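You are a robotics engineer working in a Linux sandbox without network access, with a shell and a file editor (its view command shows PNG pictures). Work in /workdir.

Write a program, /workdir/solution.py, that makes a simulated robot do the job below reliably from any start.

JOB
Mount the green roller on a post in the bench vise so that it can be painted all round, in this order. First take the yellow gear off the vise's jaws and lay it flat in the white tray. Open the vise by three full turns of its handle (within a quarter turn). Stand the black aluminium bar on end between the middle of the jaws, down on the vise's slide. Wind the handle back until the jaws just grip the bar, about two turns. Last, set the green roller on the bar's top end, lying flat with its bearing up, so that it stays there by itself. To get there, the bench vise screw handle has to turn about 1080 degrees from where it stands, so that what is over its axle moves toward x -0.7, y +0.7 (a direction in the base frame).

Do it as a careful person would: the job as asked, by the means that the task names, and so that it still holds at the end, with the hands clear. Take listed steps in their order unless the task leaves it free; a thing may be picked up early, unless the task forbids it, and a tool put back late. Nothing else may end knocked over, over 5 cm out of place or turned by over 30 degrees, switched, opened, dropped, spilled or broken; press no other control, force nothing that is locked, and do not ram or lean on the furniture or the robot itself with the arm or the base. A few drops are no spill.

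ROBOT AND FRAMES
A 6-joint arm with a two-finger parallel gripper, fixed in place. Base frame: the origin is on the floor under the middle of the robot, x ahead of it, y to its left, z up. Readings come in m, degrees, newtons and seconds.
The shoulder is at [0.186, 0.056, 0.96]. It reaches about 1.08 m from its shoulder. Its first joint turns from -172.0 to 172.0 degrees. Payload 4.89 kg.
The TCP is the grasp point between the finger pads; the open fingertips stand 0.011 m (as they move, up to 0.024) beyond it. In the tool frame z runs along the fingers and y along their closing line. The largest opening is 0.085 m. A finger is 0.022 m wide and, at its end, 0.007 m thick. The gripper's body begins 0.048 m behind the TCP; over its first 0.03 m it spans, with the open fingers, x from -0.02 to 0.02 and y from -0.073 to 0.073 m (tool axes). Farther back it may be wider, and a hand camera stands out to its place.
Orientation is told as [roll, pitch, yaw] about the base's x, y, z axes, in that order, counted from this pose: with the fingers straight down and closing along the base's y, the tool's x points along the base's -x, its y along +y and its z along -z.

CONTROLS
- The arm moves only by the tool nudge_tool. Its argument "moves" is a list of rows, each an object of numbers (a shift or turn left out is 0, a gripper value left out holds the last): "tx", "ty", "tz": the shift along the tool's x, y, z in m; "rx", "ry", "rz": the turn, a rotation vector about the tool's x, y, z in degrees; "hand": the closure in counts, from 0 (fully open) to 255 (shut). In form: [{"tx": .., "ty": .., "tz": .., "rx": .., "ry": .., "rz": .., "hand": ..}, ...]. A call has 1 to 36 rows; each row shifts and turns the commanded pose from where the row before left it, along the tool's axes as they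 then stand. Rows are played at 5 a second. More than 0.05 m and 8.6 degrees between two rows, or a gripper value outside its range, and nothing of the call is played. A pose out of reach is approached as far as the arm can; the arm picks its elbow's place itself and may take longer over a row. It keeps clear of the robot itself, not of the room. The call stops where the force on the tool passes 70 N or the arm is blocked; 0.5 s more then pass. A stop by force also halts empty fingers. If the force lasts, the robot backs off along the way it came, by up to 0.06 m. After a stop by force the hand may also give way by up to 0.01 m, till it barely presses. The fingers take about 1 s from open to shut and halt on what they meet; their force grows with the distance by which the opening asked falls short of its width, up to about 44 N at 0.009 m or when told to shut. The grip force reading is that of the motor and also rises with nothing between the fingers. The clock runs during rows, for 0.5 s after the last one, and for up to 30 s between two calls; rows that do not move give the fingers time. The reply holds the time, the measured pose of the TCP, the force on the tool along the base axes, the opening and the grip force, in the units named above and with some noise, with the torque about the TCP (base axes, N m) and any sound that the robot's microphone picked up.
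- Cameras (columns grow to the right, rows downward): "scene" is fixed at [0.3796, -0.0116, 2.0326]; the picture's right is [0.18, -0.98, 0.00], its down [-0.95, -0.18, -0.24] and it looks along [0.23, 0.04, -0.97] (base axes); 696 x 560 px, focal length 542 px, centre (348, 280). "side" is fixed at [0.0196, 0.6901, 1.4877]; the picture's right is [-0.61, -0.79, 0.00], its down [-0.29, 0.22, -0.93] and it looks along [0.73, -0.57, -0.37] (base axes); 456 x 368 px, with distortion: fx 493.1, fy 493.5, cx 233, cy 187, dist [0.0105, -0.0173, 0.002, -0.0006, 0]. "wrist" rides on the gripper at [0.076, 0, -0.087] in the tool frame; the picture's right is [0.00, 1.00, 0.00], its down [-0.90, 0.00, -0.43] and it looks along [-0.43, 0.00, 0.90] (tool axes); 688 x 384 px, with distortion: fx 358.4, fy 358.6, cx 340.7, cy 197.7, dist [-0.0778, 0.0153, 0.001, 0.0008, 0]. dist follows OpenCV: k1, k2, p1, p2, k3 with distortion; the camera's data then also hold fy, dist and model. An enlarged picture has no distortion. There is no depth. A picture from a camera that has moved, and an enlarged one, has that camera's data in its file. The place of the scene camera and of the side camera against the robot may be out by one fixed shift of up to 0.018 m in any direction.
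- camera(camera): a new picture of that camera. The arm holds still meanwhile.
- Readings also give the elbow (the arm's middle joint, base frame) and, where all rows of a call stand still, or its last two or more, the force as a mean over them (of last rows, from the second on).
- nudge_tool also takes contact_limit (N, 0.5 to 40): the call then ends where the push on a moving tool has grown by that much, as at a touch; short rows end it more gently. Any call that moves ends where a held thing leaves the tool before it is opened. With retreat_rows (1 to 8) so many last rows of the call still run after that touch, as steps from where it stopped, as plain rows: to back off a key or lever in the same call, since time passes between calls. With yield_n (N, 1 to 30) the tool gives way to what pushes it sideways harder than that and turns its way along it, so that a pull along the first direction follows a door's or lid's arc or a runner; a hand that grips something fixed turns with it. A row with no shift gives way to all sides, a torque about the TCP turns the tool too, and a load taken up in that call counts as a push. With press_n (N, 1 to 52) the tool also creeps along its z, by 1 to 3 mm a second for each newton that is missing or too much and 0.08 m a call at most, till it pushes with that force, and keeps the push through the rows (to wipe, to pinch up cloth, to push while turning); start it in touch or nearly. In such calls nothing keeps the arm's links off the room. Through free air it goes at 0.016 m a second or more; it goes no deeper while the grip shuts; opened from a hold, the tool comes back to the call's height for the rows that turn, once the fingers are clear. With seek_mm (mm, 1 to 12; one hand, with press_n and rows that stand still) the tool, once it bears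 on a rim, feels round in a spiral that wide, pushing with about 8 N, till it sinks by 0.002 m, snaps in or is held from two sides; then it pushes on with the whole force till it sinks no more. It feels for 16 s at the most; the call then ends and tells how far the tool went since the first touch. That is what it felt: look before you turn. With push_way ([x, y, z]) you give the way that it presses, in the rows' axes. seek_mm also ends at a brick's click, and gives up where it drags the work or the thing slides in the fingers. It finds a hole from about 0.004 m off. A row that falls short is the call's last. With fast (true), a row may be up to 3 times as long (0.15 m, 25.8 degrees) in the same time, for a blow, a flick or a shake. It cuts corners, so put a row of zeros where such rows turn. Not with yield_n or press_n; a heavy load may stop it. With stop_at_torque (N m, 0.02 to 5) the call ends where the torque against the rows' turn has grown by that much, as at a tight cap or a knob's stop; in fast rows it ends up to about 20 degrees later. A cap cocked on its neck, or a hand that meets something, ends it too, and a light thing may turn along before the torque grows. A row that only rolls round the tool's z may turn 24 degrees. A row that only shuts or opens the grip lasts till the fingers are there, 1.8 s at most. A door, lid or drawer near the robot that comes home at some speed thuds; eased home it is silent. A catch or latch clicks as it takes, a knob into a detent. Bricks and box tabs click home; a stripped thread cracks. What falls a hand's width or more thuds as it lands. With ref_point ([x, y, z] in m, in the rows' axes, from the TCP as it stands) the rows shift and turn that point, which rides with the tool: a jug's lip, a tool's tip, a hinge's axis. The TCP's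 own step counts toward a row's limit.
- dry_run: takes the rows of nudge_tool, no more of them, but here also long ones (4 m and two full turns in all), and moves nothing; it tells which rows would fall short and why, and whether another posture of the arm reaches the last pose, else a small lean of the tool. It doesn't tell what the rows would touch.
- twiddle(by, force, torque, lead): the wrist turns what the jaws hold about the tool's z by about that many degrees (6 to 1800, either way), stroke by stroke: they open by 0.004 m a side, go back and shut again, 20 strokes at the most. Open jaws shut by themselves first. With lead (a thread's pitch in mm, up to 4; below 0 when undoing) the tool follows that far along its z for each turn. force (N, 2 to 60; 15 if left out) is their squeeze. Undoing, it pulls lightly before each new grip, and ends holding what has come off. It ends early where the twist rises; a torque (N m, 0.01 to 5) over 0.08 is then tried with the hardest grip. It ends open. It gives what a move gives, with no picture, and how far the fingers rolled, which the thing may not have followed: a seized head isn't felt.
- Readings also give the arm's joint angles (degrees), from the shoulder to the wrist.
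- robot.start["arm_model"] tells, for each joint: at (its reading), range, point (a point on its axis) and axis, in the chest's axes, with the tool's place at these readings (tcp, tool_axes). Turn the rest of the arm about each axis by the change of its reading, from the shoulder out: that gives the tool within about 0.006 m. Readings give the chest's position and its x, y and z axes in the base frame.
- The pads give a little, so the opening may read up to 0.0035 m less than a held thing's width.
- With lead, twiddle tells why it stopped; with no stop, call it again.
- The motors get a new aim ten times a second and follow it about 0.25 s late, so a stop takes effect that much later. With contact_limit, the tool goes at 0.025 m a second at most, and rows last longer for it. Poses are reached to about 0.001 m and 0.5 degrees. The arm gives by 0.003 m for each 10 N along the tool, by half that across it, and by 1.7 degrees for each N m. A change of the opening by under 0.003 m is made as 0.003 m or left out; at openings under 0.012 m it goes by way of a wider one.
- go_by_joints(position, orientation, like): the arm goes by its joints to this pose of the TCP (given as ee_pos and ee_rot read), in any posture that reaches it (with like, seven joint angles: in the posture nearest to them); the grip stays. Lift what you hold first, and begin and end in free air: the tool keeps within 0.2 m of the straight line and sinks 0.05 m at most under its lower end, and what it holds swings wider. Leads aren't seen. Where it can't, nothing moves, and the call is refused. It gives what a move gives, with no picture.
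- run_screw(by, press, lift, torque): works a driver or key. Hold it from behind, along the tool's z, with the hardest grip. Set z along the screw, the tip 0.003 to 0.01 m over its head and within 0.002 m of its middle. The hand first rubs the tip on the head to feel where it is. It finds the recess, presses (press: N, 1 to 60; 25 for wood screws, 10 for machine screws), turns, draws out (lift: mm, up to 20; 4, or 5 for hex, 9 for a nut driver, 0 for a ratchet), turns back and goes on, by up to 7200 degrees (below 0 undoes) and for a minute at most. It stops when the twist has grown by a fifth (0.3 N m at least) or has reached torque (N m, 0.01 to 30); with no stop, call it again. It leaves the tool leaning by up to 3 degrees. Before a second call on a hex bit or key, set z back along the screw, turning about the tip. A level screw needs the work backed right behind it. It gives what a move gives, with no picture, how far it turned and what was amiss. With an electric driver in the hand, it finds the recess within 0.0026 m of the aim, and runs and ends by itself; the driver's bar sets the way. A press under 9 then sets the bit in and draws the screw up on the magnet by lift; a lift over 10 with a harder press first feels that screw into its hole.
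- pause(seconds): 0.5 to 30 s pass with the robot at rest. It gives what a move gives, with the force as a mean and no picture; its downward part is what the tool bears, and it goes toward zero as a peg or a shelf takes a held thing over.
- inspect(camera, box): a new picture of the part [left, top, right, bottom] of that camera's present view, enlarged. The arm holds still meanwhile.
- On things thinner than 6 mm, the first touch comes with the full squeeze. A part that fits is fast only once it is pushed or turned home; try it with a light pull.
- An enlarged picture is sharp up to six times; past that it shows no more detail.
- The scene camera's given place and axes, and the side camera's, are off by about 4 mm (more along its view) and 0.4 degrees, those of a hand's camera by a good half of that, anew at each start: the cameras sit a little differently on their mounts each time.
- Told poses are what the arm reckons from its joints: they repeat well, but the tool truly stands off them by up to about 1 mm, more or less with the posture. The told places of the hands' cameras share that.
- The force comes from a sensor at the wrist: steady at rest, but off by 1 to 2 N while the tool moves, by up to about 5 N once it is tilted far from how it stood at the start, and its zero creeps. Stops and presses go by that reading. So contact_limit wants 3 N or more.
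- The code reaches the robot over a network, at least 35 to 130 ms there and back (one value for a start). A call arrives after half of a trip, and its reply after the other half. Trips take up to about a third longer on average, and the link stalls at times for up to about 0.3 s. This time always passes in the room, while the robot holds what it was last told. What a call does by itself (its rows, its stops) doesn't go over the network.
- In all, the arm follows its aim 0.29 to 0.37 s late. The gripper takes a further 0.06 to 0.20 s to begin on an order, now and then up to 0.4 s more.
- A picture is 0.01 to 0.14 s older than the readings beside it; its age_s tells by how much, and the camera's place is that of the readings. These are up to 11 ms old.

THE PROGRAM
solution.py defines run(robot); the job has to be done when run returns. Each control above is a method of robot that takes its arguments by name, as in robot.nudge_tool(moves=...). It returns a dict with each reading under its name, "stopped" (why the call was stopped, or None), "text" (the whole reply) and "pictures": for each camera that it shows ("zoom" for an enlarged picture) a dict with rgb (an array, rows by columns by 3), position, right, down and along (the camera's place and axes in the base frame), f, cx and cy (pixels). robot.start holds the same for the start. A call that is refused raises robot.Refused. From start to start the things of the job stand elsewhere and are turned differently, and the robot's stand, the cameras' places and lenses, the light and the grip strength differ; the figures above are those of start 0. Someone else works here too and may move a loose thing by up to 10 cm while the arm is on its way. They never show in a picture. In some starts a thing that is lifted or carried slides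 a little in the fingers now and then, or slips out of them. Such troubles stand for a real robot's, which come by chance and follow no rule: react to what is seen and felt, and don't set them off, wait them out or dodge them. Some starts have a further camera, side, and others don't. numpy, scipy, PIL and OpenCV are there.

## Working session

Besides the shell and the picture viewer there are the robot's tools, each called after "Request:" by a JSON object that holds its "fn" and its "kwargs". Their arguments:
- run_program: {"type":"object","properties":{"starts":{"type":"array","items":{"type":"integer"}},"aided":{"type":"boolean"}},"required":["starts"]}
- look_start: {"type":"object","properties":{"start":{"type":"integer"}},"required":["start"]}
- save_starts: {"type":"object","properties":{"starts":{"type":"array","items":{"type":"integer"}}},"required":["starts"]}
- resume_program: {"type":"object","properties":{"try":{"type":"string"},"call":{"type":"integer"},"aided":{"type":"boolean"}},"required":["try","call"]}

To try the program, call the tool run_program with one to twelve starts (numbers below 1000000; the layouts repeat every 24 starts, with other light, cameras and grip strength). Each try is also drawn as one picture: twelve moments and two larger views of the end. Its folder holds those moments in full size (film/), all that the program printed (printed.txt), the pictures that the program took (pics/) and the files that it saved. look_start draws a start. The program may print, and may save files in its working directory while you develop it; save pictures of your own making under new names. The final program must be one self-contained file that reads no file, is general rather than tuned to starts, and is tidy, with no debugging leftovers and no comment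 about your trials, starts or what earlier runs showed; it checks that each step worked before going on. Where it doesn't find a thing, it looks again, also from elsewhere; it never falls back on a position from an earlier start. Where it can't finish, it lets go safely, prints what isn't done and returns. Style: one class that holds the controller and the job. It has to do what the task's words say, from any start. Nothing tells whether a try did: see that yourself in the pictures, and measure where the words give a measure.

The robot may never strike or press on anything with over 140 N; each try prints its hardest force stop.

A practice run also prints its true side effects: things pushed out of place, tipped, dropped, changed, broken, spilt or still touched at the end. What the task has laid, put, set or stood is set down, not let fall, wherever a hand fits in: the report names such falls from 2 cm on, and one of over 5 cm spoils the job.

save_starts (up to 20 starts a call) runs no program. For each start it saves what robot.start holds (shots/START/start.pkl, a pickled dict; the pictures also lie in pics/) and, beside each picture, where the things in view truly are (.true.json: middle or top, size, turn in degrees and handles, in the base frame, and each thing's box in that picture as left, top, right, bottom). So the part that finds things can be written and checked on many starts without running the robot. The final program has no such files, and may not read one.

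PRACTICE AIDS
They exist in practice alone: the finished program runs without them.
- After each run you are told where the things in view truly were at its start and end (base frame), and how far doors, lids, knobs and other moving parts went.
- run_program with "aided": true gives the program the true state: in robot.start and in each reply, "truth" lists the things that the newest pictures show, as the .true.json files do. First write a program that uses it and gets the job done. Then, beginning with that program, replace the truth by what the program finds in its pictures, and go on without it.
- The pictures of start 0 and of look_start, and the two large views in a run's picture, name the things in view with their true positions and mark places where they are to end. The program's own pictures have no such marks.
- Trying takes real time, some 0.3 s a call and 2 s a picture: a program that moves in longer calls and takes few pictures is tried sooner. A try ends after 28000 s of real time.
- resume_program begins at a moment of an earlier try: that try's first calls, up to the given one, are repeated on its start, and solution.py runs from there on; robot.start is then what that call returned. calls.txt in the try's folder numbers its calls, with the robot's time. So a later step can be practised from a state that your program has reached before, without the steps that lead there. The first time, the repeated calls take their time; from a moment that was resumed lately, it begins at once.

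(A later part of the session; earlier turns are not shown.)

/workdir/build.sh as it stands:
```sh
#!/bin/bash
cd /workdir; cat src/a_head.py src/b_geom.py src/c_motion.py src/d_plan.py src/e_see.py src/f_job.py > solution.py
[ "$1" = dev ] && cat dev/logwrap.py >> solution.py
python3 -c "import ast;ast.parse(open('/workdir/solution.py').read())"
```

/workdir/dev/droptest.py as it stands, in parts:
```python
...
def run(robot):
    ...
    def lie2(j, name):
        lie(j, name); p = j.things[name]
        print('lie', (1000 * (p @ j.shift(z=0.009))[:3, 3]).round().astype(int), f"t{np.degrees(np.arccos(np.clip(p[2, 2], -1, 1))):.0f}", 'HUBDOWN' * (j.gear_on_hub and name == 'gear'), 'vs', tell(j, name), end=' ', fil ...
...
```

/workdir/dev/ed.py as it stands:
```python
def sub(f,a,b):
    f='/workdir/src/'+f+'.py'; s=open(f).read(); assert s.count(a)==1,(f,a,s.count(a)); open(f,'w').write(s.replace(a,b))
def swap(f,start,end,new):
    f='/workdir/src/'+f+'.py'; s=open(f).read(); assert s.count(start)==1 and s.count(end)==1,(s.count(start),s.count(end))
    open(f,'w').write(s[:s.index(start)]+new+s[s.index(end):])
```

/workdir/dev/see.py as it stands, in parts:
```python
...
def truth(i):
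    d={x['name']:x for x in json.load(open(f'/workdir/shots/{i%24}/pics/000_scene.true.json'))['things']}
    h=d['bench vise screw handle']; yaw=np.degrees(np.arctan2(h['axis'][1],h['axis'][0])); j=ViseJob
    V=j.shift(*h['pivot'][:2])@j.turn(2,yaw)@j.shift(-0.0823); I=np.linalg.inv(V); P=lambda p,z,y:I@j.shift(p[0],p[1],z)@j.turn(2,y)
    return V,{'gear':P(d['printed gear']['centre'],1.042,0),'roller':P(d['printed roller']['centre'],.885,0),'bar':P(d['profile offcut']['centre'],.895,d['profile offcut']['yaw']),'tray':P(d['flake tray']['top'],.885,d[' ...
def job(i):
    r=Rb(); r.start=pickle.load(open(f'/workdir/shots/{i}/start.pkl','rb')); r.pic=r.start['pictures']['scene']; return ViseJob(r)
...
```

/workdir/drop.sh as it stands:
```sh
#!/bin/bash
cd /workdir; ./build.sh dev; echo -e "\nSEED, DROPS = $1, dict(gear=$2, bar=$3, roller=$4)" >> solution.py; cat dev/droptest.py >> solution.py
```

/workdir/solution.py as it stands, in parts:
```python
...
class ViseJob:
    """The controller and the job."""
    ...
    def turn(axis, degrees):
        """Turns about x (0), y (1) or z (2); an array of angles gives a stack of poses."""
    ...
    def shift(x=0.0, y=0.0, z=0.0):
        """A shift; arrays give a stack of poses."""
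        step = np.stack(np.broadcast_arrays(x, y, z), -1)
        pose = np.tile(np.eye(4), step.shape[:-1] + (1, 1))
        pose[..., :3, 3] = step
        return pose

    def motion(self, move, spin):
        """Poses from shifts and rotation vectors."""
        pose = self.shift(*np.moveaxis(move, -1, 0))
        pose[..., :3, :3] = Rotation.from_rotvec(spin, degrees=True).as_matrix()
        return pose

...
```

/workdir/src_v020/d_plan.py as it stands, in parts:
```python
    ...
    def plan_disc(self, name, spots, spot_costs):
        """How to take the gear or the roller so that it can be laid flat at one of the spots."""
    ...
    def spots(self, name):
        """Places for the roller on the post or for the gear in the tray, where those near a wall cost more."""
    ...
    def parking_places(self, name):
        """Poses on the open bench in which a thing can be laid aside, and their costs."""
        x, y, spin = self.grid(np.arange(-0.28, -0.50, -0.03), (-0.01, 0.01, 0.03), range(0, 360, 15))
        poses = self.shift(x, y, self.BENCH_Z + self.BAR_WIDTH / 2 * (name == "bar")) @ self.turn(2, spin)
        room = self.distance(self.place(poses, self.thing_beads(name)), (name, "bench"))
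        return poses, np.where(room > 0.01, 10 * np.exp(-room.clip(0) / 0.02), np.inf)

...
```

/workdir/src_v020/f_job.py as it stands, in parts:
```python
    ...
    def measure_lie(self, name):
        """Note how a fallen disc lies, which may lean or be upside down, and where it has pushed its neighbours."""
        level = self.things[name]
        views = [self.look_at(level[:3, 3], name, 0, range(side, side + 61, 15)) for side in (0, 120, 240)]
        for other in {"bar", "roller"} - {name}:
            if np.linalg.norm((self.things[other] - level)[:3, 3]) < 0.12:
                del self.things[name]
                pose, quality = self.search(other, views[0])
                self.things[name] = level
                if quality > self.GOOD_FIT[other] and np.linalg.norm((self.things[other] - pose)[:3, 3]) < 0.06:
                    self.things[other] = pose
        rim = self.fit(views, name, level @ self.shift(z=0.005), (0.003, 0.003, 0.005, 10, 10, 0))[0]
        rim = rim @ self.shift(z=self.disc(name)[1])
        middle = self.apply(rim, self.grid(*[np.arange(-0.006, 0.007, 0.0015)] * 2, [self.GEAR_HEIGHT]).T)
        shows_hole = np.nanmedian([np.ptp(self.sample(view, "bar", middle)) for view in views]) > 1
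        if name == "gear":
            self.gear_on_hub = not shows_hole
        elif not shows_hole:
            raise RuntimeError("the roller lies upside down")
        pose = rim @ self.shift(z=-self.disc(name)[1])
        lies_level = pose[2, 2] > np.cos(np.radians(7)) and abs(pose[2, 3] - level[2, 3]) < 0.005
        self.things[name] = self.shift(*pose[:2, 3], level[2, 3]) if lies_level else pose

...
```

Request:
{"fn": "run_program", "kwargs": {"starts": [6,7,12], "aided": true}}

```text
start 6: the program ran to its end; ended at 158 s after 70 calls; force stops 0; side effects: none; picture: runs/022_start6/film.png
truly, at the start (base frame, m): printed gear middle [0.545, -0.375, 1.051], turned -135.0 degrees; flake tray top [1.005, 0.089, 0.889], turned 119.0 degrees; bench vise screw handle middle [0.482, -0.43, 0.927], turned to 360.0 degrees (shut -1080.0, open 5400.0); profile offcut middle [0.799, -0.082, 0.895], turned -120.0 degrees; bench vise jaws top [0.539, -0.373, 0.977], turned -135.0 degrees; printed roller middle [0.891, -0.028, 0.893], turned -135.0 degrees
truly, at the end (base frame, m): printed gear middle [1.006, 0.086, 0.898], turned -16.0 degrees; flake tray top [1.005, 0.089, 0.889], turned 119.0 degrees; bench vise screw handle middle [0.482, -0.43, 0.927], turned to 360.0 degrees (shut -1080.0, open 5400.0); profile offcut middle [0.799, -0.082, 0.895], turned -120.0 degrees; bench vise jaws top [0.539, -0.373, 0.977], turned -135.0 degrees; printed roller middle [0.891, -0.028, 0.893], turned -135.0 degrees; flake tray middle [1.005, 0.089, 0.905], turned 119.0 degrees; cube printer power switch middle [1.106, -0.003, 0.936], turned to -12.0 degrees (shut -12.0, open 12.0); second printed roller bearing middle [0.891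, -0.028, 0.904], slid to 0.0 (shut 0.0, open 0.006); cube printer print button middle [1.157, 0.068, 0.933], slid to -0.0 (shut 0.0, open 0.003); cube printer home button middle [1.176, 0.087, 0.933], slid to -0.0 (shut 0.0, open 0.003); cube printer unload button middle [1.195, 0.106, 0.933], slid to -0.0 (shut 0.0, open 0.003); cube printer load button middle [1.214, 0.125, 0.933], slid to -0.0 (shut 0.0, open 0.003); cube printer right levelling wheel middle [1.16, -0.049, 0.961], turned to 180.0 degrees (shut 0.0, open 270.0); cube printer heat button middle [1.233, 0.144, 0.933], slid to -0.0 (shut 0.0, open 0.003); cube printer left levelling wheel middle [1.273, 0.064, 0.961], turned to 90.0 degrees (shut 0.0, open 270.0)
truly, parts that move: bench vise screw handle turns from -1080 (shut) to 5400 (open) degrees: 360 at the start, 360 to 360 on the way, 360 at the end; bench vise jaw slides from -12 (shut) to 60 (open) mm: 4 at the start, 4 to 4 on the way, 4 at the end; green-trim printer print button slides from 0 (shut) to 3 (open) mm: -0 at the start, -0 to -0 on the way, -0 at the end; green-trim printer home button slides from 0 (shut) to 3 (open) mm: -0 at the start, -0 to -0 on the way, -0 at the end; green-trim printer unload button slides from 0 (shut) to 3 (open) mm: -0 at the start, -0 to -0 on the way, -0 at the end; green-trim printer print head slides from -80 (shut) to 140 (open) mm: 0 at the start, 0 to 0 on the way, 0 at the end; green-trim printer load button slides from 0 (shut) to 3 (open) mm: -0 at the start, -0 to -0 on the way, -0 at the end; green-trim printer heat button slides from 0 (shut) to 3 (open) mm: -0 at the start, -0 to -0 on the way, -0 at the end
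The roller is mounted on the bar.

start 7: the program ran to its end; ended at 161 s after 69 calls; force stops 0; side effects: none; picture: runs/022_start7/film.png
truly, at the start (base frame, m): printed gear middle [0.6, 0.27, 1.051], turned -90.0 degrees; flake tray top [0.6, 0.874, 0.889], turned 167.0 degrees; bench vise screw handle middle [0.595, 0.186, 0.927], turned to 360.0 degrees (shut -1080.0, open 5400.0); profile offcut middle [0.562, 0.628, 0.895], turned -110.0 degrees; printed roller middle [0.6, 0.76, 0.893], turned -90.0 degrees; bench vise jaw middle [0.595, 0.294, 0.965], slid to 0.004 (shut -0.012, open 0.06)
truly, at the end (base frame, m): printed gear middle [0.607, 0.871, 0.898], turned 31.0 degrees; flake tray top [0.6, 0.874, 0.889], turned 167.0 degrees; bench vise screw handle middle [0.595, 0.186, 0.927], turned to 360.0 degrees (shut -1080.0, open 5400.0); profile offcut middle [0.58, 0.58, 0.895], turned -107.0 degrees; bench vise jaws top [0.595, 0.267, 0.977], turned -90.0 degrees; printed roller middle [0.6, 0.76, 0.893], turned -90.0 degrees; flake tray middle [0.6, 0.874, 0.905], turned 167.0 degrees; second printed roller bearing middle [0.6, 0.76, 0.904], slid to 0.0 (shut 0.0, open 0.006); cube printer power switch middle [0.735, 0.93, 0.936], turned to -12.0 degrees (shut -12.0, open 12.0); cube printer print button middle [0.721, 1.016, 0.933], slid to -0.0 (shut 0.0, open 0.003); cube printer right levelling wheel middle [0.805, 0.935, 0.961], turned to 180.0 degrees (shut 0.0, open 270.0); cube printer home button middle [0.721, 1.043, 0.933], slid to -0.0 (shut 0.0, open 0.003); cube printer unload button middle [0.721, 1.07, 0.933], slid to -0.0 (shut 0.0, open 0.003); cube printer load button middle [0.721, 1.097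, 0.933], slid to -0.0 (shut 0.0, open 0.003); cube printer heat button middle [0.721, 1.124, 0.933], slid to -0.0 (shut 0.0, open 0.003); cube printer left levelling wheel middle [0.805, 1.095, 0.961], turned to 90.0 degrees (shut 0.0, open 270.0)
truly, parts that move: bench vise screw handle turns from -1080 (shut) to 5400 (open) degrees: 360 at the start, 360 to 360 on the way, 360 at the end; bench vise jaw slides from -12 (shut) to 60 (open) mm: 4 at the start, 4 to 4 on the way, 4 at the end; green-trim printer print button slides from 0 (shut) to 3 (open) mm: -0 at the start, -0 to -0 on the way, -0 at the end; green-trim printer home button slides from 0 (shut) to 3 (open) mm: -0 at the start, -0 to -0 on the way, -0 at the end; green-trim printer unload button slides from 0 (shut) to 3 (open) mm: -0 at the start, -0 to -0 on the way, -0 at the end; green-trim printer print head slides from -80 (shut) to 140 (open) mm: 0 at the start, 0 to 0 on the way, 0 at the end; green-trim printer load button slides from 0 (shut) to 3 (open) mm: -0 at the start, -0 to -0 on the way, -0 at the end; green-trim printer heat button slides from 0 (shut) to 3 (open) mm: -0 at the start, -0 to -0 on the way, -0 at the end
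The roller is mounted on the bar.

start 12: the program ran to its end; ended at 201 s after 87 calls; force stops 0; side effects: none; picture: runs/022_start12/film.png
truly, at the start (base frame, m): printed gear middle [0.27, -0.5, 1.051], turned 180.0 degrees; flake tray top [0.88, -0.505, 0.889], turned -90.0 degrees; bench vise screw handle middle [0.186, -0.495, 0.927], turned to 360.0 degrees (shut -1080.0, open 5400.0); profile offcut middle [0.522, -0.524, 0.895], turned 146.0 degrees; printed roller middle [0.76, -0.5, 0.893], turned 180.0 degrees; bench vise jaw middle [0.294, -0.495, 0.965], slid to 0.004 (shut -0.012, open 0.06)
truly, at the end (base frame, m): printed gear middle [0.88, -0.507, 0.898], turned -99.0 degrees; flake tray top [0.881, -0.507, 0.889], turned -90.0 degrees; bench vise screw handle middle [0.186, -0.495, 0.927], turned to 360.0 degrees (shut -1080.0, open 5400.0); profile offcut middle [0.522, -0.524, 0.895], turned 146.0 degrees; printed roller middle [0.761, -0.5, 0.893], turned 179.0 degrees; flake tray middle [0.881, -0.507, 0.905], turned -90.0 degrees; second printed roller bearing middle [0.761, -0.5, 0.904], slid to 0.0 (shut 0.0, open 0.006); cube printer power switch middle [0.93, -0.635, 0.936], turned to -12.0 degrees (shut -12.0, open 12.0); cube printer print button middle [1.016, -0.621, 0.933], slid to -0.0 (shut 0.0, open 0.003); cube printer home button middle [1.043, -0.621, 0.933], slid to -0.0 (shut 0.0, open 0.003); cube printer unload button middle [1.07, -0.621, 0.933], slid to -0.0 (shut 0.0, open 0.003); cube printer load button middle [1.097, -0.621, 0.933], slid to -0.0 (shut 0.0, open 0.003); cube printer gantry middle [0.984, -0.63, 1.349], slid to -0.0 (shut 0.0, open 0.29); cube printer print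 head middle [0.923, -0.648, 1.36], slid to 0.0 (shut -0.21, open 0.03); green-trim printer feed tube middle [0.643, -0.693, 1.244]; cube printer bed middle [1.015, -0.846, 0.989], slid to -0.0 (shut 0.0, open 0.284)
truly, parts that move: bench vise screw handle turns from -1080 (shut) to 5400 (open) degrees: 360 at the start, 360 to 360 on the way, 360 at the end; bench vise jaw slides from -12 (shut) to 60 (open) mm: 4 at the start, 4 to 4 on the way, 4 at the end; green-trim printer print button slides from 0 (shut) to 3 (open) mm: -0 at the start, -0 to -0 on the way, -0 at the end; green-trim printer home button slides from 0 (shut) to 3 (open) mm: -0 at the start, -0 to -0 on the way, -0 at the end; green-trim printer unload button slides from 0 (shut) to 3 (open) mm: -0 at the start, -0 to -0 on the way, -0 at the end; green-trim printer print head slides from -80 (shut) to 140 (open) mm: 0 at the start, 0 to 0 on the way, 0 at the end; green-trim printer load button slides from 0 (shut) to 3 (open) mm: -0 at the start, -0 to -0 on the way, -0 at the end; green-trim printer heat button slides from 0 (shut) to 3 (open) mm: -0 at the start, -0 to -0 on the way, -0 at the end
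The roller is mounted on the bar.
```

```bash
cd /workdir && for s in 6 7 12; do echo "== $s"; cat runs/022_start$s/drops.txt; done; grep -n "STOP\|lower\|has_moved" runs/022_start12/log.txt | cut -c1-170
```

```text
== 6
taken 
DROP gear row 14/35 true [-267    3  894]t0 seen [-265    1  885] t0 @70s lie [-266    1  894] t0  vs [-267    3  894]t0 taken 
DROP gear row 2/21 true [-309    7  904]t27 seen [-310    3  885] t0 @110s lie [-309    5  908] t25  vs [-309    7  904]t27 taken clear_jaws OK 
== 7
taken 
DROP gear row 18/33 true [-308   16  905]t26 seen [-309   13  885] t0 @61s lie [-308   15  907] t25  vs [-308   16  905]t26 taken 
DROP gear row 6/22 true [-323   36  894]t0 seen [-323   36  885] t0 @110s lie [-323   37  894] t0  vs [-323   36  894]t0 taken clear_jaws OK 
== 12
taken 
DROP gear row 24/33 true [-437    9  902]t19 seen [-440    7  885] t0 @70s lie [-438    8  904] t17  vs [-437    9  902]t19 lie [-365  -16  896] t9  vs [-366  -17  894]t0 taken 
DROP gear row 5/23 true [-292    7  894]t0 seen [-290    6  885] t0 @147s lie [-291    7  896] t8  vs [-292    7  894]t0 taken clear_jaws OK 
18:   #15 [50] has_moved gear -> False  (0.1s)
20:   #19 STOP the held thing left the tool (on purpose) [1.3 0.6 0.5] 0.026
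34:   #35 [94] has_moved gear -> True  (0.1s)
45:   #49 [126] has_moved gear -> False  (0.1s)
48:   #55 STOP the held thing left the tool (on purpose) [ 0.1 -0.1  0.8] 0.0264
62:   #71 [173] has_moved gear -> False  (0.1s)
65:   #76 [183] has_moved tray -> False  (0.1s)
66:     #78 STOP stopped in row 5: the force on the tool changed by as much as was aske [0.7 0.5 1.1] 0.0168
67:     #79 STOP stopped in row 5: the force on the tool changed by as much as was aske [0.1 0.6 0.3] 0.0168
68:     #80 STOP stopped in row 6: the force on the tool changed by as much as was aske [0.4 1.3 0. ] 0.0168
69:     #81 STOP stopped in row 6: the force on the tool changed by as much as was aske [0.3 1.  0.2] 0.0168
70:   #81 [192] lower P[-604.8    1.9  924.2] y105 t28.0 -> True dz 2.3 (0.0s)
```

```bash
cd /workdir && python3 - <<'E'
import sys; sys.path.insert(0,'dev')
from ed import *
sub('f_job','np.cos(np.radians(7))','np.cos(np.radians(10.5))')
E
./drop.sh 3 4 0 0
```

```text
(no output)
```

Request:
{"fn": "run_program", "kwargs": {"starts": [6,9,4], "aided": true}}

```text
start 6: the program ran to its end; ended at 257 s after 114 calls; force stops 0; side effects: none; picture: runs/023_start6/film.png
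truly, at the start (base frame, m): printed gear middle [0.545, -0.375, 1.051], turned -135.0 degrees; flake tray top [1.005, 0.089, 0.889], turned 119.0 degrees; bench vise screw handle middle [0.482, -0.43, 0.927], turned to 360.0 degrees (shut -1080.0, open 5400.0); profile offcut middle [0.799, -0.082, 0.895], turned -120.0 degrees; bench vise jaws top [0.539, -0.373, 0.977], turned -135.0 degrees; printed roller middle [0.891, -0.028, 0.893], turned -135.0 degrees
truly, at the end (base frame, m): printed gear middle [1.005, 0.087, 0.898], turned -9.0 degrees; flake tray top [1.005, 0.089, 0.889], turned 119.0 degrees; bench vise screw handle middle [0.482, -0.43, 0.927], turned to 360.0 degrees (shut -1080.0, open 5400.0); profile offcut middle [0.799, -0.081, 0.895], turned -120.0 degrees; bench vise jaws top [0.539, -0.373, 0.977], turned -135.0 degrees; printed roller middle [0.891, -0.028, 0.893], turned -135.0 degrees; flake tray middle [1.005, 0.089, 0.905], turned 119.0 degrees; cube printer power switch middle [1.106, -0.003, 0.936], turned to -12.0 degrees (shut -12.0, open 12.0); second printed roller bearing middle [0.891, -0.028, 0.904], slid to 0.0 (shut 0.0, open 0.006); cube printer print button middle [1.157, 0.068, 0.933], slid to -0.0 (shut 0.0, open 0.003); cube printer home button middle [1.176, 0.087, 0.933], slid to -0.0 (shut 0.0, open 0.003); cube printer unload button middle [1.195, 0.106, 0.933], slid to -0.0 (shut 0.0, open 0.003); cube printer load button middle [1.214, 0.125, 0.933], slid to -0.0 (shut 0.0, open 0.003); cube printer right levelling wheel middle [1.16, -0.049, 0.961], turned to 180.0 degrees (shut 0.0, open 270.0); cube printer heat button middle [1.233, 0.144, 0.933], slid to -0.0 (shut 0.0, open 0.003); cube printer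 left levelling wheel middle [1.273, 0.064, 0.961], turned to 90.0 degrees (shut 0.0, open 270.0)
truly, parts that move: bench vise screw handle turns from -1080 (shut) to 5400 (open) degrees: 360 at the start, 360 to 360 on the way, 360 at the end; bench vise jaw slides from -12 (shut) to 60 (open) mm: 4 at the start, 4 to 4 on the way, 4 at the end; green-trim printer print button slides from 0 (shut) to 3 (open) mm: -0 at the start, -0 to -0 on the way, -0 at the end; green-trim printer home button slides from 0 (shut) to 3 (open) mm: -0 at the start, -0 to -0 on the way, -0 at the end; green-trim printer unload button slides from 0 (shut) to 3 (open) mm: -0 at the start, -0 to -0 on the way, -0 at the end; green-trim printer print head slides from -80 (shut) to 140 (open) mm: 0 at the start, 0 to 0 on the way, 0 at the end; green-trim printer load button slides from 0 (shut) to 3 (open) mm: -0 at the start, -0 to -0 on the way, -0 at the end; green-trim printer heat button slides from 0 (shut) to 3 (open) mm: -0 at the start, -0 to -0 on the way, -0 at the end
The roller is mounted on the bar.

start 9: the program ran to its end; ended at 299 s after 125 calls; force stops 0; side effects: none; picture: runs/023_start9/film.png
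truly, at the start (base frame, m): printed gear middle [0.544, -0.445, 1.051], turned -135.0 degrees; flake tray top [1.0, -0.006, 0.889], turned 134.0 degrees; bench vise screw handle middle [0.482, -0.501, 0.927], turned to 360.0 degrees (shut -1080.0, open 5400.0); profile offcut middle [0.833, -0.222, 0.895], turned -145.0 degrees; bench vise jaws top [0.539, -0.444, 0.977], turned -135.0 degrees; printed roller middle [0.891, -0.099, 0.893], turned -135.0 degrees
truly, at the end (base frame, m): printed gear middle [1.002, -0.011, 0.898], turned 22.0 degrees; flake tray top [1.0, -0.006, 0.889], turned 134.0 degrees; bench vise screw handle middle [0.482, -0.501, 0.927], turned to 360.0 degrees (shut -1080.0, open 5400.0); profile offcut middle [0.833, -0.222, 0.895], turned -144.0 degrees; bench vise jaws top [0.539, -0.444, 0.977], turned -135.0 degrees; printed roller middle [0.891, -0.099, 0.893], turned -135.0 degrees; flake tray middle [1.0, -0.006, 0.905], turned 134.0 degrees; cube printer power switch middle [1.106, -0.074, 0.936], turned to -12.0 degrees (shut -12.0, open 12.0); second printed roller bearing middle [0.891, -0.099, 0.904], slid to 0.0 (shut 0.0, open 0.006); cube printer print button middle [1.157, -0.003, 0.933], slid to -0.0 (shut 0.0, open 0.003); cube printer home button middle [1.176, 0.016, 0.933], slid to -0.0 (shut 0.0, open 0.003); cube printer unload button middle [1.195, 0.035, 0.933], slid to -0.0 (shut 0.0, open 0.003); cube printer right levelling wheel middle [1.16, -0.12, 0.961], turned to 180.0 degrees (shut 0.0, open 270.0); cube printer load button middle [1.214, 0.054, 0.933], slid to -0.0 (shut 0.0, open 0.003); cube printer heat button middle [1.234, 0.073, 0.933], slid to -0.0 (shut 0.0, open 0.003); cube printer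 left levelling wheel middle [1.273, -0.007, 0.961], turned to 90.0 degrees (shut 0.0, open 270.0)
truly, parts that move: bench vise screw handle turns from -1080 (shut) to 5400 (open) degrees: 360 at the start, 360 to 360 on the way, 360 at the end; bench vise jaw slides from -12 (shut) to 60 (open) mm: 4 at the start, 4 to 4 on the way, 4 at the end; green-trim printer print button slides from 0 (shut) to 3 (open) mm: -0 at the start, -0 to -0 on the way, -0 at the end; green-trim printer home button slides from 0 (shut) to 3 (open) mm: -0 at the start, -0 to -0 on the way, -0 at the end; green-trim printer unload button slides from 0 (shut) to 3 (open) mm: -0 at the start, -0 to -0 on the way, -0 at the end; green-trim printer print head slides from -80 (shut) to 140 (open) mm: 0 at the start, 0 to 0 on the way, 0 at the end; green-trim printer load button slides from 0 (shut) to 3 (open) mm: -0 at the start, -0 to -0 on the way, -0 at the end; green-trim printer heat button slides from 0 (shut) to 3 (open) mm: -0 at the start, -0 to -0 on the way, -0 at the end
The roller is mounted on the bar.

start 4: the program ran to its end; ended at 284 s after 132 calls; force stops 0; side effects: none; picture: runs/023_start4/film.png
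truly, at the start (base frame, m): printed gear middle [0.474, -0.658, 1.051], turned -135.0 degrees; flake tray top [0.968, -0.161, 0.889], turned 152.0 degrees; bench vise screw handle middle [0.411, -0.713, 0.927], turned to 360.0 degrees (shut -1080.0, open 5400.0); profile offcut middle [0.673, -0.462, 0.895], turned 144.0 degrees; bench vise jaws top [0.468, -0.656, 0.977], turned -135.0 degrees; printed roller middle [0.82, -0.311, 0.893], turned -135.0 degrees
truly, at the end (base frame, m): printed gear middle [0.966, -0.162, 0.898], turned -5.0 degrees; flake tray top [0.968, -0.161, 0.889], turned 152.0 degrees; bench vise screw handle middle [0.411, -0.713, 0.927], turned to 360.0 degrees (shut -1080.0, open 5400.0); profile offcut middle [0.673, -0.462, 0.895], turned 144.0 degrees; bench vise jaws top [0.468, -0.656, 0.977], turned -135.0 degrees; printed roller middle [0.821, -0.311, 0.893], turned -136.0 degrees; flake tray middle [0.968, -0.161, 0.905], turned 152.0 degrees; cube printer power switch middle [1.036, -0.286, 0.936], turned to -12.0 degrees (shut -12.0, open 12.0); cube printer print button middle [1.086, -0.215, 0.933], slid to -0.0 (shut 0.0, open 0.003); cube printer home button middle [1.106, -0.196, 0.933], slid to -0.0 (shut 0.0, open 0.003); second printed roller bearing middle [0.821, -0.311, 0.904], slid to 0.0 (shut 0.0, open 0.006); cube printer unload button middle [1.125, -0.177, 0.933], slid to -0.0 (shut 0.0, open 0.003); cube printer right levelling wheel middle [1.089, -0.332, 0.961], turned to 180.0 degrees (shut 0.0, open 270.0); cube printer load button middle [1.144, -0.158, 0.933], slid to -0.0 (shut 0.0, open 0.003); cube printer heat button middle [1.163, -0.139, 0.933], slid to -0.0 (shut 0.0, open 0.003); cube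 printer gantry middle [1.071, -0.245, 1.349], slid to -0.0 (shut 0.0, open 0.29)
truly, parts that move: bench vise screw handle turns from -1080 (shut) to 5400 (open) degrees: 360 at the start, 360 to 360 on the way, 360 at the end; bench vise jaw slides from -12 (shut) to 60 (open) mm: 4 at the start, 4 to 4 on the way, 4 at the end; green-trim printer print button slides from 0 (shut) to 3 (open) mm: -0 at the start, -0 to -0 on the way, -0 at the end; green-trim printer home button slides from 0 (shut) to 3 (open) mm: -0 at the start, -0 to -0 on the way, -0 at the end; green-trim printer unload button slides from 0 (shut) to 3 (open) mm: -0 at the start, -0 to -0 on the way, -0 at the end; green-trim printer print head slides from -80 (shut) to 140 (open) mm: 0 at the start, 0 to 0 on the way, 0 at the end; green-trim printer load button slides from 0 (shut) to 3 (open) mm: -0 at the start, -0 to -0 on the way, -0 at the end; green-trim printer heat button slides from 0 (shut) to 3 (open) mm: -0 at the start, -0 to -0 on the way, -0 at the end
The roller is mounted on the bar.
```

```bash
cd /workdir && for s in 6 9 4; do echo "== $s"; cat runs/023_start$s/drops.txt; done
```

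```text
== 6
taken 
DROP gear row 17/35 true [-310   10  904]t27 seen [-309    5  885] t0 @71s lie [-309    9  908] t26  vs [-310   10  904]t27 taken 
DROP gear row 3/25 true [-262    5  894]t0 seen [-261    4  885] t0 @116s lie [-262    4  894] t0  vs [-262    5  894]t0 taken 
DROP gear row 6/25 true [-306   17  894]t0 seen [-305   15  885] t0 @163s lie [-304   16  894] t0  vs [-306   17  894]t0 taken 
DROP gear row 4/19 true [-375   16  894]t0 seen [-374   13  885] t0 @205s lie [-375   16  894] t0  vs [-375   16  894]t0 taken clear_jaws OK 
== 9
taken 
DROP gear row 26/34 true [-491   51  902]t21 seen [-491   46  885] t0 @73s lie [-491   48  904] t19  vs [-491   51  902]t21 taken 
DROP gear row 4/24 true [-317    2  894]t0 seen [-318    2  885] t0 @118s lie [-317    1  894] t0  vs [-317    2  894]t0 taken 
DROP gear row 5/24 true [-302    9  904]t26 seen [-304   11  885] t0 @170s lie [-303    9  904] t22  vs [-302    9  904]t26 taken 
DROP gear row 10/24 true [-387    4  894]t0 seen [-386    2  885] t0 @218s lie [-387    3  894] t0  vs [-387    4  894]t0 lie [-417    4  894] t0  vs [-418    5  894]t0 taken clear_jaws OK 
== 4
taken 
DROP gear row 18/36 true [-341    1  894]t0 seen [-341    0  885] t0 @59s lie [-343    0  894] t0  vs [-341    1  894]t0 taken 
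DROP gear row 5/19 true [-433  -11  894]t0 seen [-434  -13  885] t0 @104s lie [-434  -11  894] t0  vs [-433  -11  894]t0 lie [-350  -13  894] t0  vs [-350  -12  894]t0 taken 
DROP gear row 15/27 true [-424   11  894]t0 seen [-426   12  885] t0 @185s lie [-425   11  894] t0  vs [-424   11  894]t0 taken 
DROP gear row 14/27 true [-441   -4  902]t20 seen [-444   -5  885] t0 @233s lie [-443   -5  905] t16  vs [-441   -4  902]t20 taken clear_jaws OK 
```

```bash
cd /workdir && sed -i "s/        lie(j, name); p = j.things\[name\]/        lie(j, name); p = j.things[name]\n        if j.gear_on_hub: state['left']['gear'] = 0/" dev/droptest.py && ./drop.sh 2 5 0 0
```

```text
(no output)
```

Request:
{"fn": "run_program", "kwargs": {"starts": [6,2], "aided": true}}

```text
start 6: the program ran to its end; ended at 300 s after 134 calls; force stops 0; side effects: none; picture: runs/024_start6/film.png
truly, at the start (base frame, m): printed gear middle [0.545, -0.375, 1.051], turned -135.0 degrees; flake tray top [1.005, 0.089, 0.889], turned 119.0 degrees; bench vise screw handle middle [0.482, -0.43, 0.927], turned to 360.0 degrees (shut -1080.0, open 5400.0); profile offcut middle [0.799, -0.082, 0.895], turned -120.0 degrees; bench vise jaws top [0.539, -0.373, 0.977], turned -135.0 degrees; printed roller middle [0.891, -0.028, 0.893], turned -135.0 degrees
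truly, at the end (base frame, m): printed gear middle [1.006, 0.087, 0.898], turned -13.0 degrees; flake tray top [1.005, 0.089, 0.889], turned 119.0 degrees; bench vise screw handle middle [0.482, -0.43, 0.927], turned to 360.0 degrees (shut -1080.0, open 5400.0); profile offcut middle [0.799, -0.082, 0.895], turned -120.0 degrees; bench vise jaws top [0.539, -0.373, 0.977], turned -135.0 degrees; printed roller middle [0.891, -0.028, 0.893], turned -135.0 degrees; flake tray middle [1.005, 0.089, 0.905], turned 119.0 degrees; cube printer power switch middle [1.106, -0.003, 0.936], turned to -12.0 degrees (shut -12.0, open 12.0); second printed roller bearing middle [0.891, -0.028, 0.904], slid to 0.0 (shut 0.0, open 0.006); cube printer print button middle [1.157, 0.068, 0.933], slid to -0.0 (shut 0.0, open 0.003); cube printer home button middle [1.176, 0.087, 0.933], slid to -0.0 (shut 0.0, open 0.003); cube printer unload button middle [1.195, 0.106, 0.933], slid to -0.0 (shut 0.0, open 0.003); cube printer load button middle [1.214, 0.125, 0.933], slid to -0.0 (shut 0.0, open 0.003); cube printer right levelling wheel middle [1.16, -0.049, 0.961], turned to 180.0 degrees (shut 0.0, open 270.0); cube printer heat button middle [1.233, 0.144, 0.933], slid to -0.0 (shut 0.0, open 0.003); cube printer left levelling wheel middle [1.273, 0.064, 0.961], turned to 90.0 degrees (shut 0.0, open 270.0)
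truly, parts that move: bench vise screw handle turns from -1080 (shut) to 5400 (open) degrees: 360 at the start, 360 to 360 on the way, 360 at the end; bench vise jaw slides from -12 (shut) to 60 (open) mm: 4 at the start, 4 to 4 on the way, 4 at the end; green-trim printer print button slides from 0 (shut) to 3 (open) mm: -0 at the start, -0 to -0 on the way, -0 at the end; green-trim printer home button slides from 0 (shut) to 3 (open) mm: -0 at the start, -0 to -0 on the way, -0 at the end; green-trim printer unload button slides from 0 (shut) to 3 (open) mm: -0 at the start, -0 to -0 on the way, -0 at the end; green-trim printer print head slides from -80 (shut) to 140 (open) mm: 0 at the start, 0 to 0 on the way, 0 at the end; green-trim printer load button slides from 0 (shut) to 3 (open) mm: -0 at the start, -0 to -0 on the way, -0 at the end; green-trim printer heat button slides from 0 (shut) to 3 (open) mm: -0 at the start, -0 to -0 on the way, -0 at the end
The roller is mounted on the bar.

start 2: the program ran to its end; ended at 320 s after 143 calls; force stops 0; side effects: none; picture: runs/024_start2/film.png
truly, at the start (base frame, m): printed gear middle [0.65, 0.02, 1.051], turned -90.0 degrees; flake tray top [0.648, 0.714, 0.889], turned 148.0 degrees; bench vise screw handle middle [0.645, -0.064, 0.927], turned to 360.0 degrees (shut -1080.0, open 5400.0); profile offcut middle [0.648, 0.325, 0.895], turned 77.0 degrees; bench vise jaws top [0.645, 0.017, 0.977], turned -90.0 degrees; printed roller middle [0.65, 0.51, 0.893], turned -90.0 degrees
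truly, at the end (base frame, m): printed gear middle [0.649, 0.714, 0.898], turned 84.0 degrees; flake tray top [0.648, 0.714, 0.889], turned 148.0 degrees; bench vise screw handle middle [0.645, -0.064, 0.927], turned to 360.0 degrees (shut -1080.0, open 5400.0); profile offcut middle [0.648, 0.325, 0.895], turned 76.0 degrees; printed roller middle [0.65, 0.51, 0.893], turned -90.0 degrees; flake tray middle [0.648, 0.714, 0.905], turned 148.0 degrees; cube printer power switch middle [0.785, 0.68, 0.936], turned to -12.0 degrees (shut -12.0, open 12.0); cube printer print button middle [0.771, 0.766, 0.933], slid to -0.0 (shut 0.0, open 0.003); second printed roller bearing middle [0.65, 0.51, 0.904], slid to 0.0 (shut 0.0, open 0.006); cube printer unload button middle [0.771, 0.82, 0.933], slid to -0.0 (shut 0.0, open 0.003); cube printer right levelling wheel middle [0.855, 0.685, 0.961], turned to 180.0 degrees (shut 0.0, open 270.0); cube printer load button middle [0.771, 0.847, 0.933], slid to -0.0 (shut 0.0, open 0.003); cube printer heat button middle [0.771, 0.874, 0.933], slid to -0.0 (shut 0.0, open 0.003); cube printer gantry middle [0.78, 0.734, 1.349], slid to -0.0 (shut 0.0, open 0.29); cube printer print head middle [0.798, 0.674, 1.36], slid to 0.0 (shut -0.21, open 0.03); cube printer bed middle [0.996, 0.765, 0.989], slid to -0.0 (shut 0.0, open 0.284)
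truly, parts that move: bench vise screw handle turns from -1080 (shut) to 5400 (open) degrees: 360 at the start, 360 to 360 on the way, 360 at the end; bench vise jaw slides from -12 (shut) to 60 (open) mm: 4 at the start, 4 to 4 on the way, 4 at the end; green-trim printer print button slides from 0 (shut) to 3 (open) mm: -0 at the start, -0 to -0 on the way, -0 at the end; green-trim printer home button slides from 0 (shut) to 3 (open) mm: -0 at the start, -0 to -0 on the way, -0 at the end; green-trim printer unload button slides from 0 (shut) to 3 (open) mm: -0 at the start, -0 to -0 on the way, -0 at the end; green-trim printer print head slides from -80 (shut) to 140 (open) mm: 0 at the start, 0 to 0 on the way, 0 at the end; green-trim printer load button slides from 0 (shut) to 3 (open) mm: -0 at the start, -0 to -0 on the way, -0 at the end; green-trim printer heat button slides from 0 (shut) to 3 (open) mm: -0 at the start, -0 to -0 on the way, -0 at the end
The roller is mounted on the bar.
```

```bash
cd /workdir && for s in 6 2; do echo "== $s"; cat runs/024_start$s/drops.txt; done
```

```text
== 6
taken 
DROP gear row 14/35 true [-267    2  894]t0 seen [-265    1  885] t0 @61s lie [-267    1  894] t0  vs [-267    2  894]t0 taken 
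DROP gear row 4/25 true [-302   23  894]t0 seen [-300   21  885] t0 @105s lie [-301   22  894] t0  vs [-302   23  894]t0 taken 
DROP gear row 7/25 true [-323   21  904]t27 seen [-320   17  885] t0 @152s lie [-323   20  907] t24  vs [-323   21  904]t27 taken 
DROP gear row 13/25 true [-427    9  894]t0 seen [-426    7  885] t0 @199s lie [-426    9  894] t0  vs [-427    9  894]t0 taken 
DROP gear row 10/25 true [-399   13  894]t0 seen [-398   11  885] t0 @244s lie [-399   12  894] t0  vs [-399   13  894]t0 taken clear_jaws OK 
== 2
taken 
DROP gear row 18/36 true [-354  -16  905]t28 seen [-350  -15  885] t0 @64s lie [-353  -15  908] t24  vs [-354  -16  905]t28 taken 
DROP gear row 1/18 true [-375  -30  894]t0 seen [-374  -31  885] t0 @105s lie [-375  -31  894] t0  vs [-375  -30  894]t0 taken 
DROP gear row 9/27 true [-423  -23  894]t0 seen [-423  -24  885] t0 @163s lie [-423  -23  894] t0  vs [-423  -23  894]t0 taken 
DROP gear row 3/27 true [-201   44  894]t0 seen [-200   44  885] t0 @214s lie [-201   44  894] t0  vs [-201   44  894]t0 taken 
DROP gear row 13/27 true [-432    9  894]t0 seen [-431    7  885] t0 @272s lie [-431    8  894] t0  vs [-432    9  894]t0 taken clear_jaws OK 
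```

```bash
cd /workdir && grep -n "has_lost_load\|calibrate\|find tray\|find roller\|find bar" runs/020_start6/log.txt | cut -c1-260; grep -n " 10[0-5]\.\| 9[5-9]\." runs/020_start6/calls.txt | head -20
```

```text
9: #7 [21] calibrate -> 0.5657 vise P[ 541.3 -368.3    0. ] y-136 t0.0 -135.69 mount (array([-0.0009, -0.0015,  0.0015]), array([ 0.0726, -0.0513,  0.0222])) (2.6s)
12: #9 [30] find tray -> P[-649.5   -2.8  885. ] y164 t0.0  (0.8s)
21:   #20 [56] has_lost_load -> True  (0.0s)
37:   #42 [102] has_lost_load -> True  (0.0s)
53:   #63 [144] has_lost_load -> True  (0.0s)
69:   #84 [185] has_lost_load -> True  (0.0s)
87:   #106 [230] has_lost_load -> True  (0.0s)
105:   #128 [269] has_lost_load -> True  (0.0s)
39:39 96.2 s nudge_tool
40:40 98.6 s nudge_tool
41:41 100.7 s pause
42:42 102.2 s nudge_tool
43:43 104.4 s nudge_tool
44:44 105.3 s nudge_tool
45:45 105.4 s camera
```

```bash
cd /workdir && ./build.sh dev && cat >> solution.py <<'E'

_run = run
def run(robot):
    robot.start.setdefault("arm_model", {"point": [[0.06, 0, 0]]})
    def survey(j):
        j.vise = j.shift(.5413, -.3683) @ j.turn(2, -135.69)
        j.mounts['wrist'] = j.motion(np.array([-0.0009, -0.0015, 0.0015]), np.array([0.0726, -0.0513, 0.0222]))
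        j.things = dict(tray=j.shift(-.6495, -.0028, .885) @ j.turn(2, 164), roller=j.shift(-.4885, 0, .885), bar=j.shift(-.384, -.0265, .895) @ j.turn(2, 15), gear=j.shift(-.279, 0, .885))
        j.upset.add('gear')
    ViseJob.survey = survey
    _run(robot)
E
```

```text
(no output)
```

Request:
{"fn": "resume_program", "kwargs": {"try": "020_start6", "call": 42, "aided": true}}

```text
start 6: the program ran to its end; ended at 373 s after 112 calls; force stops 0; side effects: none; picture: runs/025_start6/film.png
truly, at the start (base frame, m): printed gear middle [0.545, -0.375, 1.051], turned -135.0 degrees; flake tray top [1.005, 0.089, 0.889], turned 119.0 degrees; bench vise screw handle middle [0.482, -0.43, 0.927], turned to 360.0 degrees (shut -1080.0, open 5400.0); profile offcut middle [0.799, -0.082, 0.895], turned -120.0 degrees; bench vise jaws top [0.539, -0.373, 0.977], turned -135.0 degrees; printed roller middle [0.891, -0.028, 0.893], turned -135.0 degrees
truly, at the end (base frame, m): printed gear middle [1.006, 0.087, 0.898], turned 127.0 degrees; flake tray top [1.005, 0.089, 0.889], turned 119.0 degrees; bench vise screw handle middle [0.464, -0.417, 0.932], turned to 690.1 degrees (shut -1080.0, open 5400.0); profile offcut middle [0.535, -0.375, 1.025], turned 139.0 degrees; printed roller middle [0.534, -0.375, 1.093], turned -173.0 degrees; second printed roller bearing middle [0.534, -0.375, 1.104], slid to 0.0 (shut 0.0, open 0.006); bench vise jaw middle [0.556, -0.357, 0.965], slid to 0.0077 (shut -0.012, open 0.06); green-trim printer print button middle [0.84, -0.456, 1.296], slid to -0.0 (shut 0.0, open 0.003); green-trim printer home button middle [0.859, -0.437, 1.296], slid to -0.0 (shut 0.0, open 0.003); green-trim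 printer unload button middle [0.878, -0.418, 1.296], slid to -0.0 (shut 0.0, open 0.003); green-trim printer load button middle [0.897, -0.399, 1.296], slid to -0.0 (shut 0.0, open 0.003); green-trim printer heat button middle [0.916, -0.38, 1.296], slid to -0.0 (shut 0.0, open 0.003); green-trim printer print head middle [0.904, -0.346, 1.103], slid to 0.0 (shut -0.08, open 0.14); test cube middle [0.842, -0.325, 0.973], turned -125.0 degrees; green-trim printer gantry middle [0.934, -0.346, 1.1], slid to -0.0 (shut -0.09, open 0.095); green-trim printer feed tube middle [0.945, -0.247, 1.244]
truly, parts that move: bench vise screw handle turns from -1080 (shut) to 5400 (open) degrees: 360 at the start, 360 to 1437.1 on the way, 690.1 at the end; bench vise jaw slides from -12 (shut) to 60 (open) mm: 4 at the start, 4 to 16 on the way, 7.7 at the end; green-trim printer print button slides from 0 (shut) to 3 (open) mm: -0 at the start, -0 to -0 on the way, -0 at the end; green-trim printer home button slides from 0 (shut) to 3 (open) mm: -0 at the start, -0 to -0 on the way, -0 at the end; green-trim printer unload button slides from 0 (shut) to 3 (open) mm: -0 at the start, -0 to -0 on the way, -0 at the end; green-trim printer print head slides from -80 (shut) to 140 (open) mm: 0 at the start, 0 to 0 on the way, 0 at the end; green-trim printer load button slides from 0 (shut) to 3 (open) mm: -0 at the start, -0 to -0 on the way, -0 at the end; green-trim printer heat button slides from 0 (shut) to 3 (open) mm: -0 at the start, -0 to -0 on the way, -0 at the end
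The roller is mounted on the bar.
```

View /workdir/runs/025_start6/film.png

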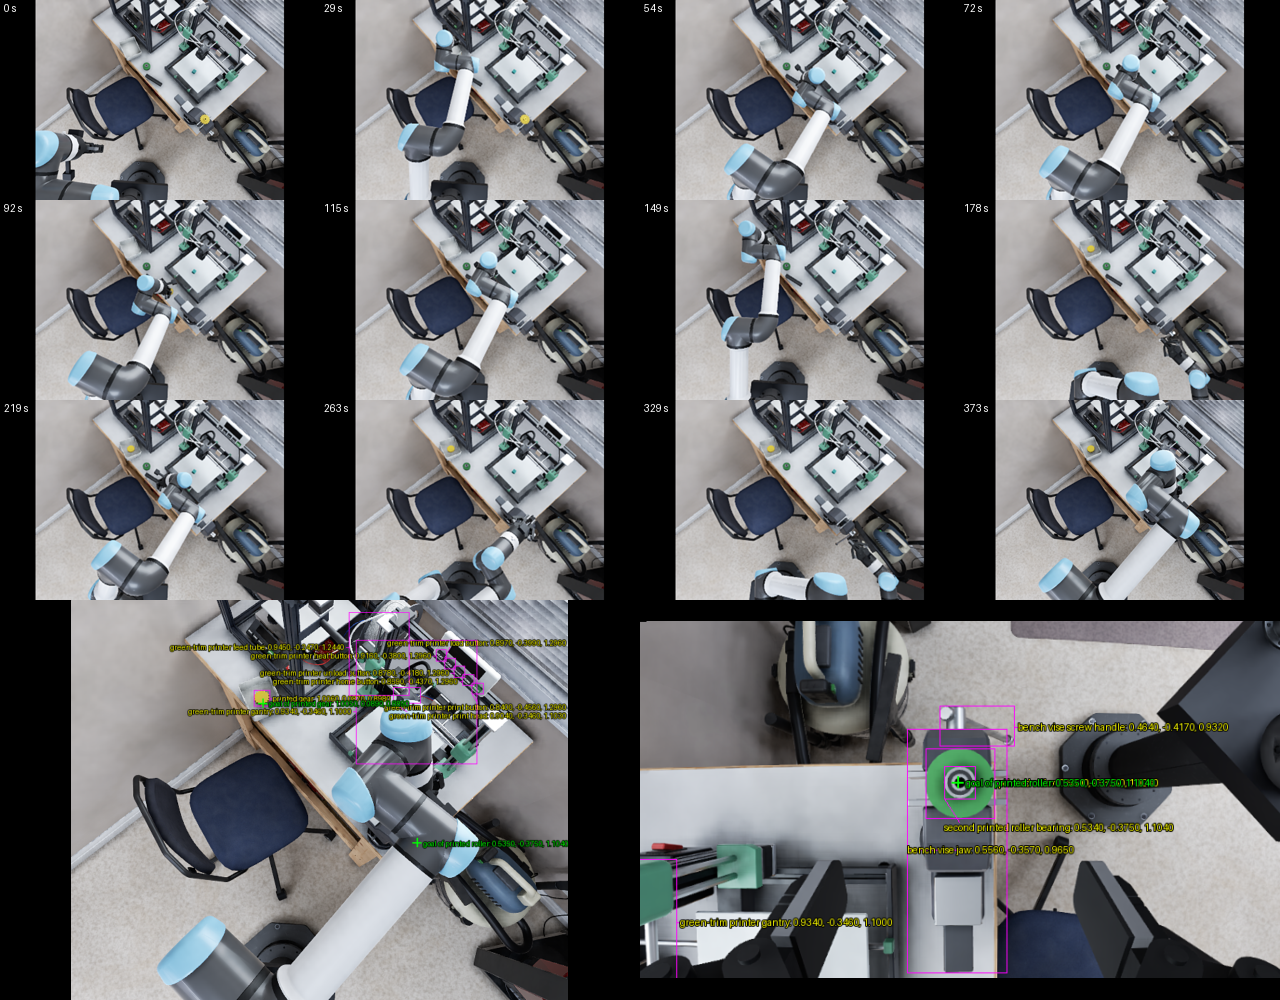

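```bash
cd /workdir && grep -n "take\|lower" runs/025_start6/log.txt | cut -c1-220
```

```text
11: #14 [135] take gear -> (arr(21, 4, 4), P[-649.2   -5.3  920.4] y97 t20.0, True) grip [-8.3  0.  30.4] load P[-279.2   -0.6  885.6] y-127 t0.0 gap 0.0512 33.6N (6.1s)
15:   #19 [146] lower P[-649.2   -5.3  920.4] y97 t20.0 -> True dz 0.9 (0.0s)
32: #44 [218] take bar -> (arr(30, 4, 4), P[  14.   -18.  1072.9] y-90 t60.0, True) grip [32.5 -0.  39.6] load P[-384.2  -24.4  895.2] y16 t0.4 gap 0.0199 34.4N (2.0s)
37:   #51 [239] lower P[-357.4  -10.   914.8] y-0 t35.7 -> True dz 0.2 (0.0s)
45: #61 [254] take bar -> (arr(32, 4, 4), P[  14.   -18.  1072.9] y-90 t60.0, True) grip [32.5 -0.  39.6] load P[-303.7  -10.2  895.9] y-0 t0.4 gap 0.0199 33.3N (1.9s)
48:   #66 [270] lower P[  14.   -18.  1072.9] y-90 t60.0 -> True dz 0.4 (0.0s)
77: #101 [353] take roller -> (arr(29, 4, 4), P[   8.5   -0.2 1108.8] y-8 t10.0, True) grip [-2.8  0.  23.7] load P[-487.8    0.2  885.8] y-150 t0.1 gap 0.0499 33.4N (1.0s)
80:   #106 [364] lower P[   8.5   -0.2 1108.8] y-8 t10.0 -> True dz 0.4 (0.0s)
```

```bash
cd /workdir && cat > dev/t.py <<'E'
import sys; sys.path.insert(0,'/workdir/dev')
from see import *
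for i in range(24):
    j=job(i); V,th=truth(i); j.vise=V; j.things=dict(th); j.gear_on_hub=True
    p,c=j.parking_places('gear'); j.things['gear']=p[np.argmin(c)]
    out=[]
    for dz in (0,.008,.016,.03):
        s,cs=j.spots('gear'); r=j.plan_disc('gear',s+(0,0,dz),cs)
        out.append('-' if r is None else f"{np.degrees(np.arccos(-r[1][2,2])):.0f}")
        if r is not None: break
    print(i,round(np.linalg.norm((th['tray']-j.arm_base)[:2,3]),3),out)
E
python3 dev/t.py
```

```text
0 1.046 ['46']
1 1.06 ['46']
2 0.925 ['20']
3 1.06 ['41']
4 0.922 ['20']
5 1.049 ['41']
6 0.949 ['20']
7 1.027 ['46']
8 1.053 ['41']
9 0.94 ['28']
10 1.051 ['46']
11 0.984 ['35']
12 0.963 ['28']
13 1.045 ['35']
14 1.025 ['35']
15 1.035 ['35']
16 1.08 ['-', '46']
17 1.078 ['-', '46']
18 1.049 ['41']
19 1.204 ['-', '-', '-', '-']
20 1.081 ['46']
21 1.019 ['35']
22 1.071 ['46']
23 1.049 ['41']
```

```bash
cd /workdir && ./drop.sh 4 0 3 3
```

```text
(no output)
```

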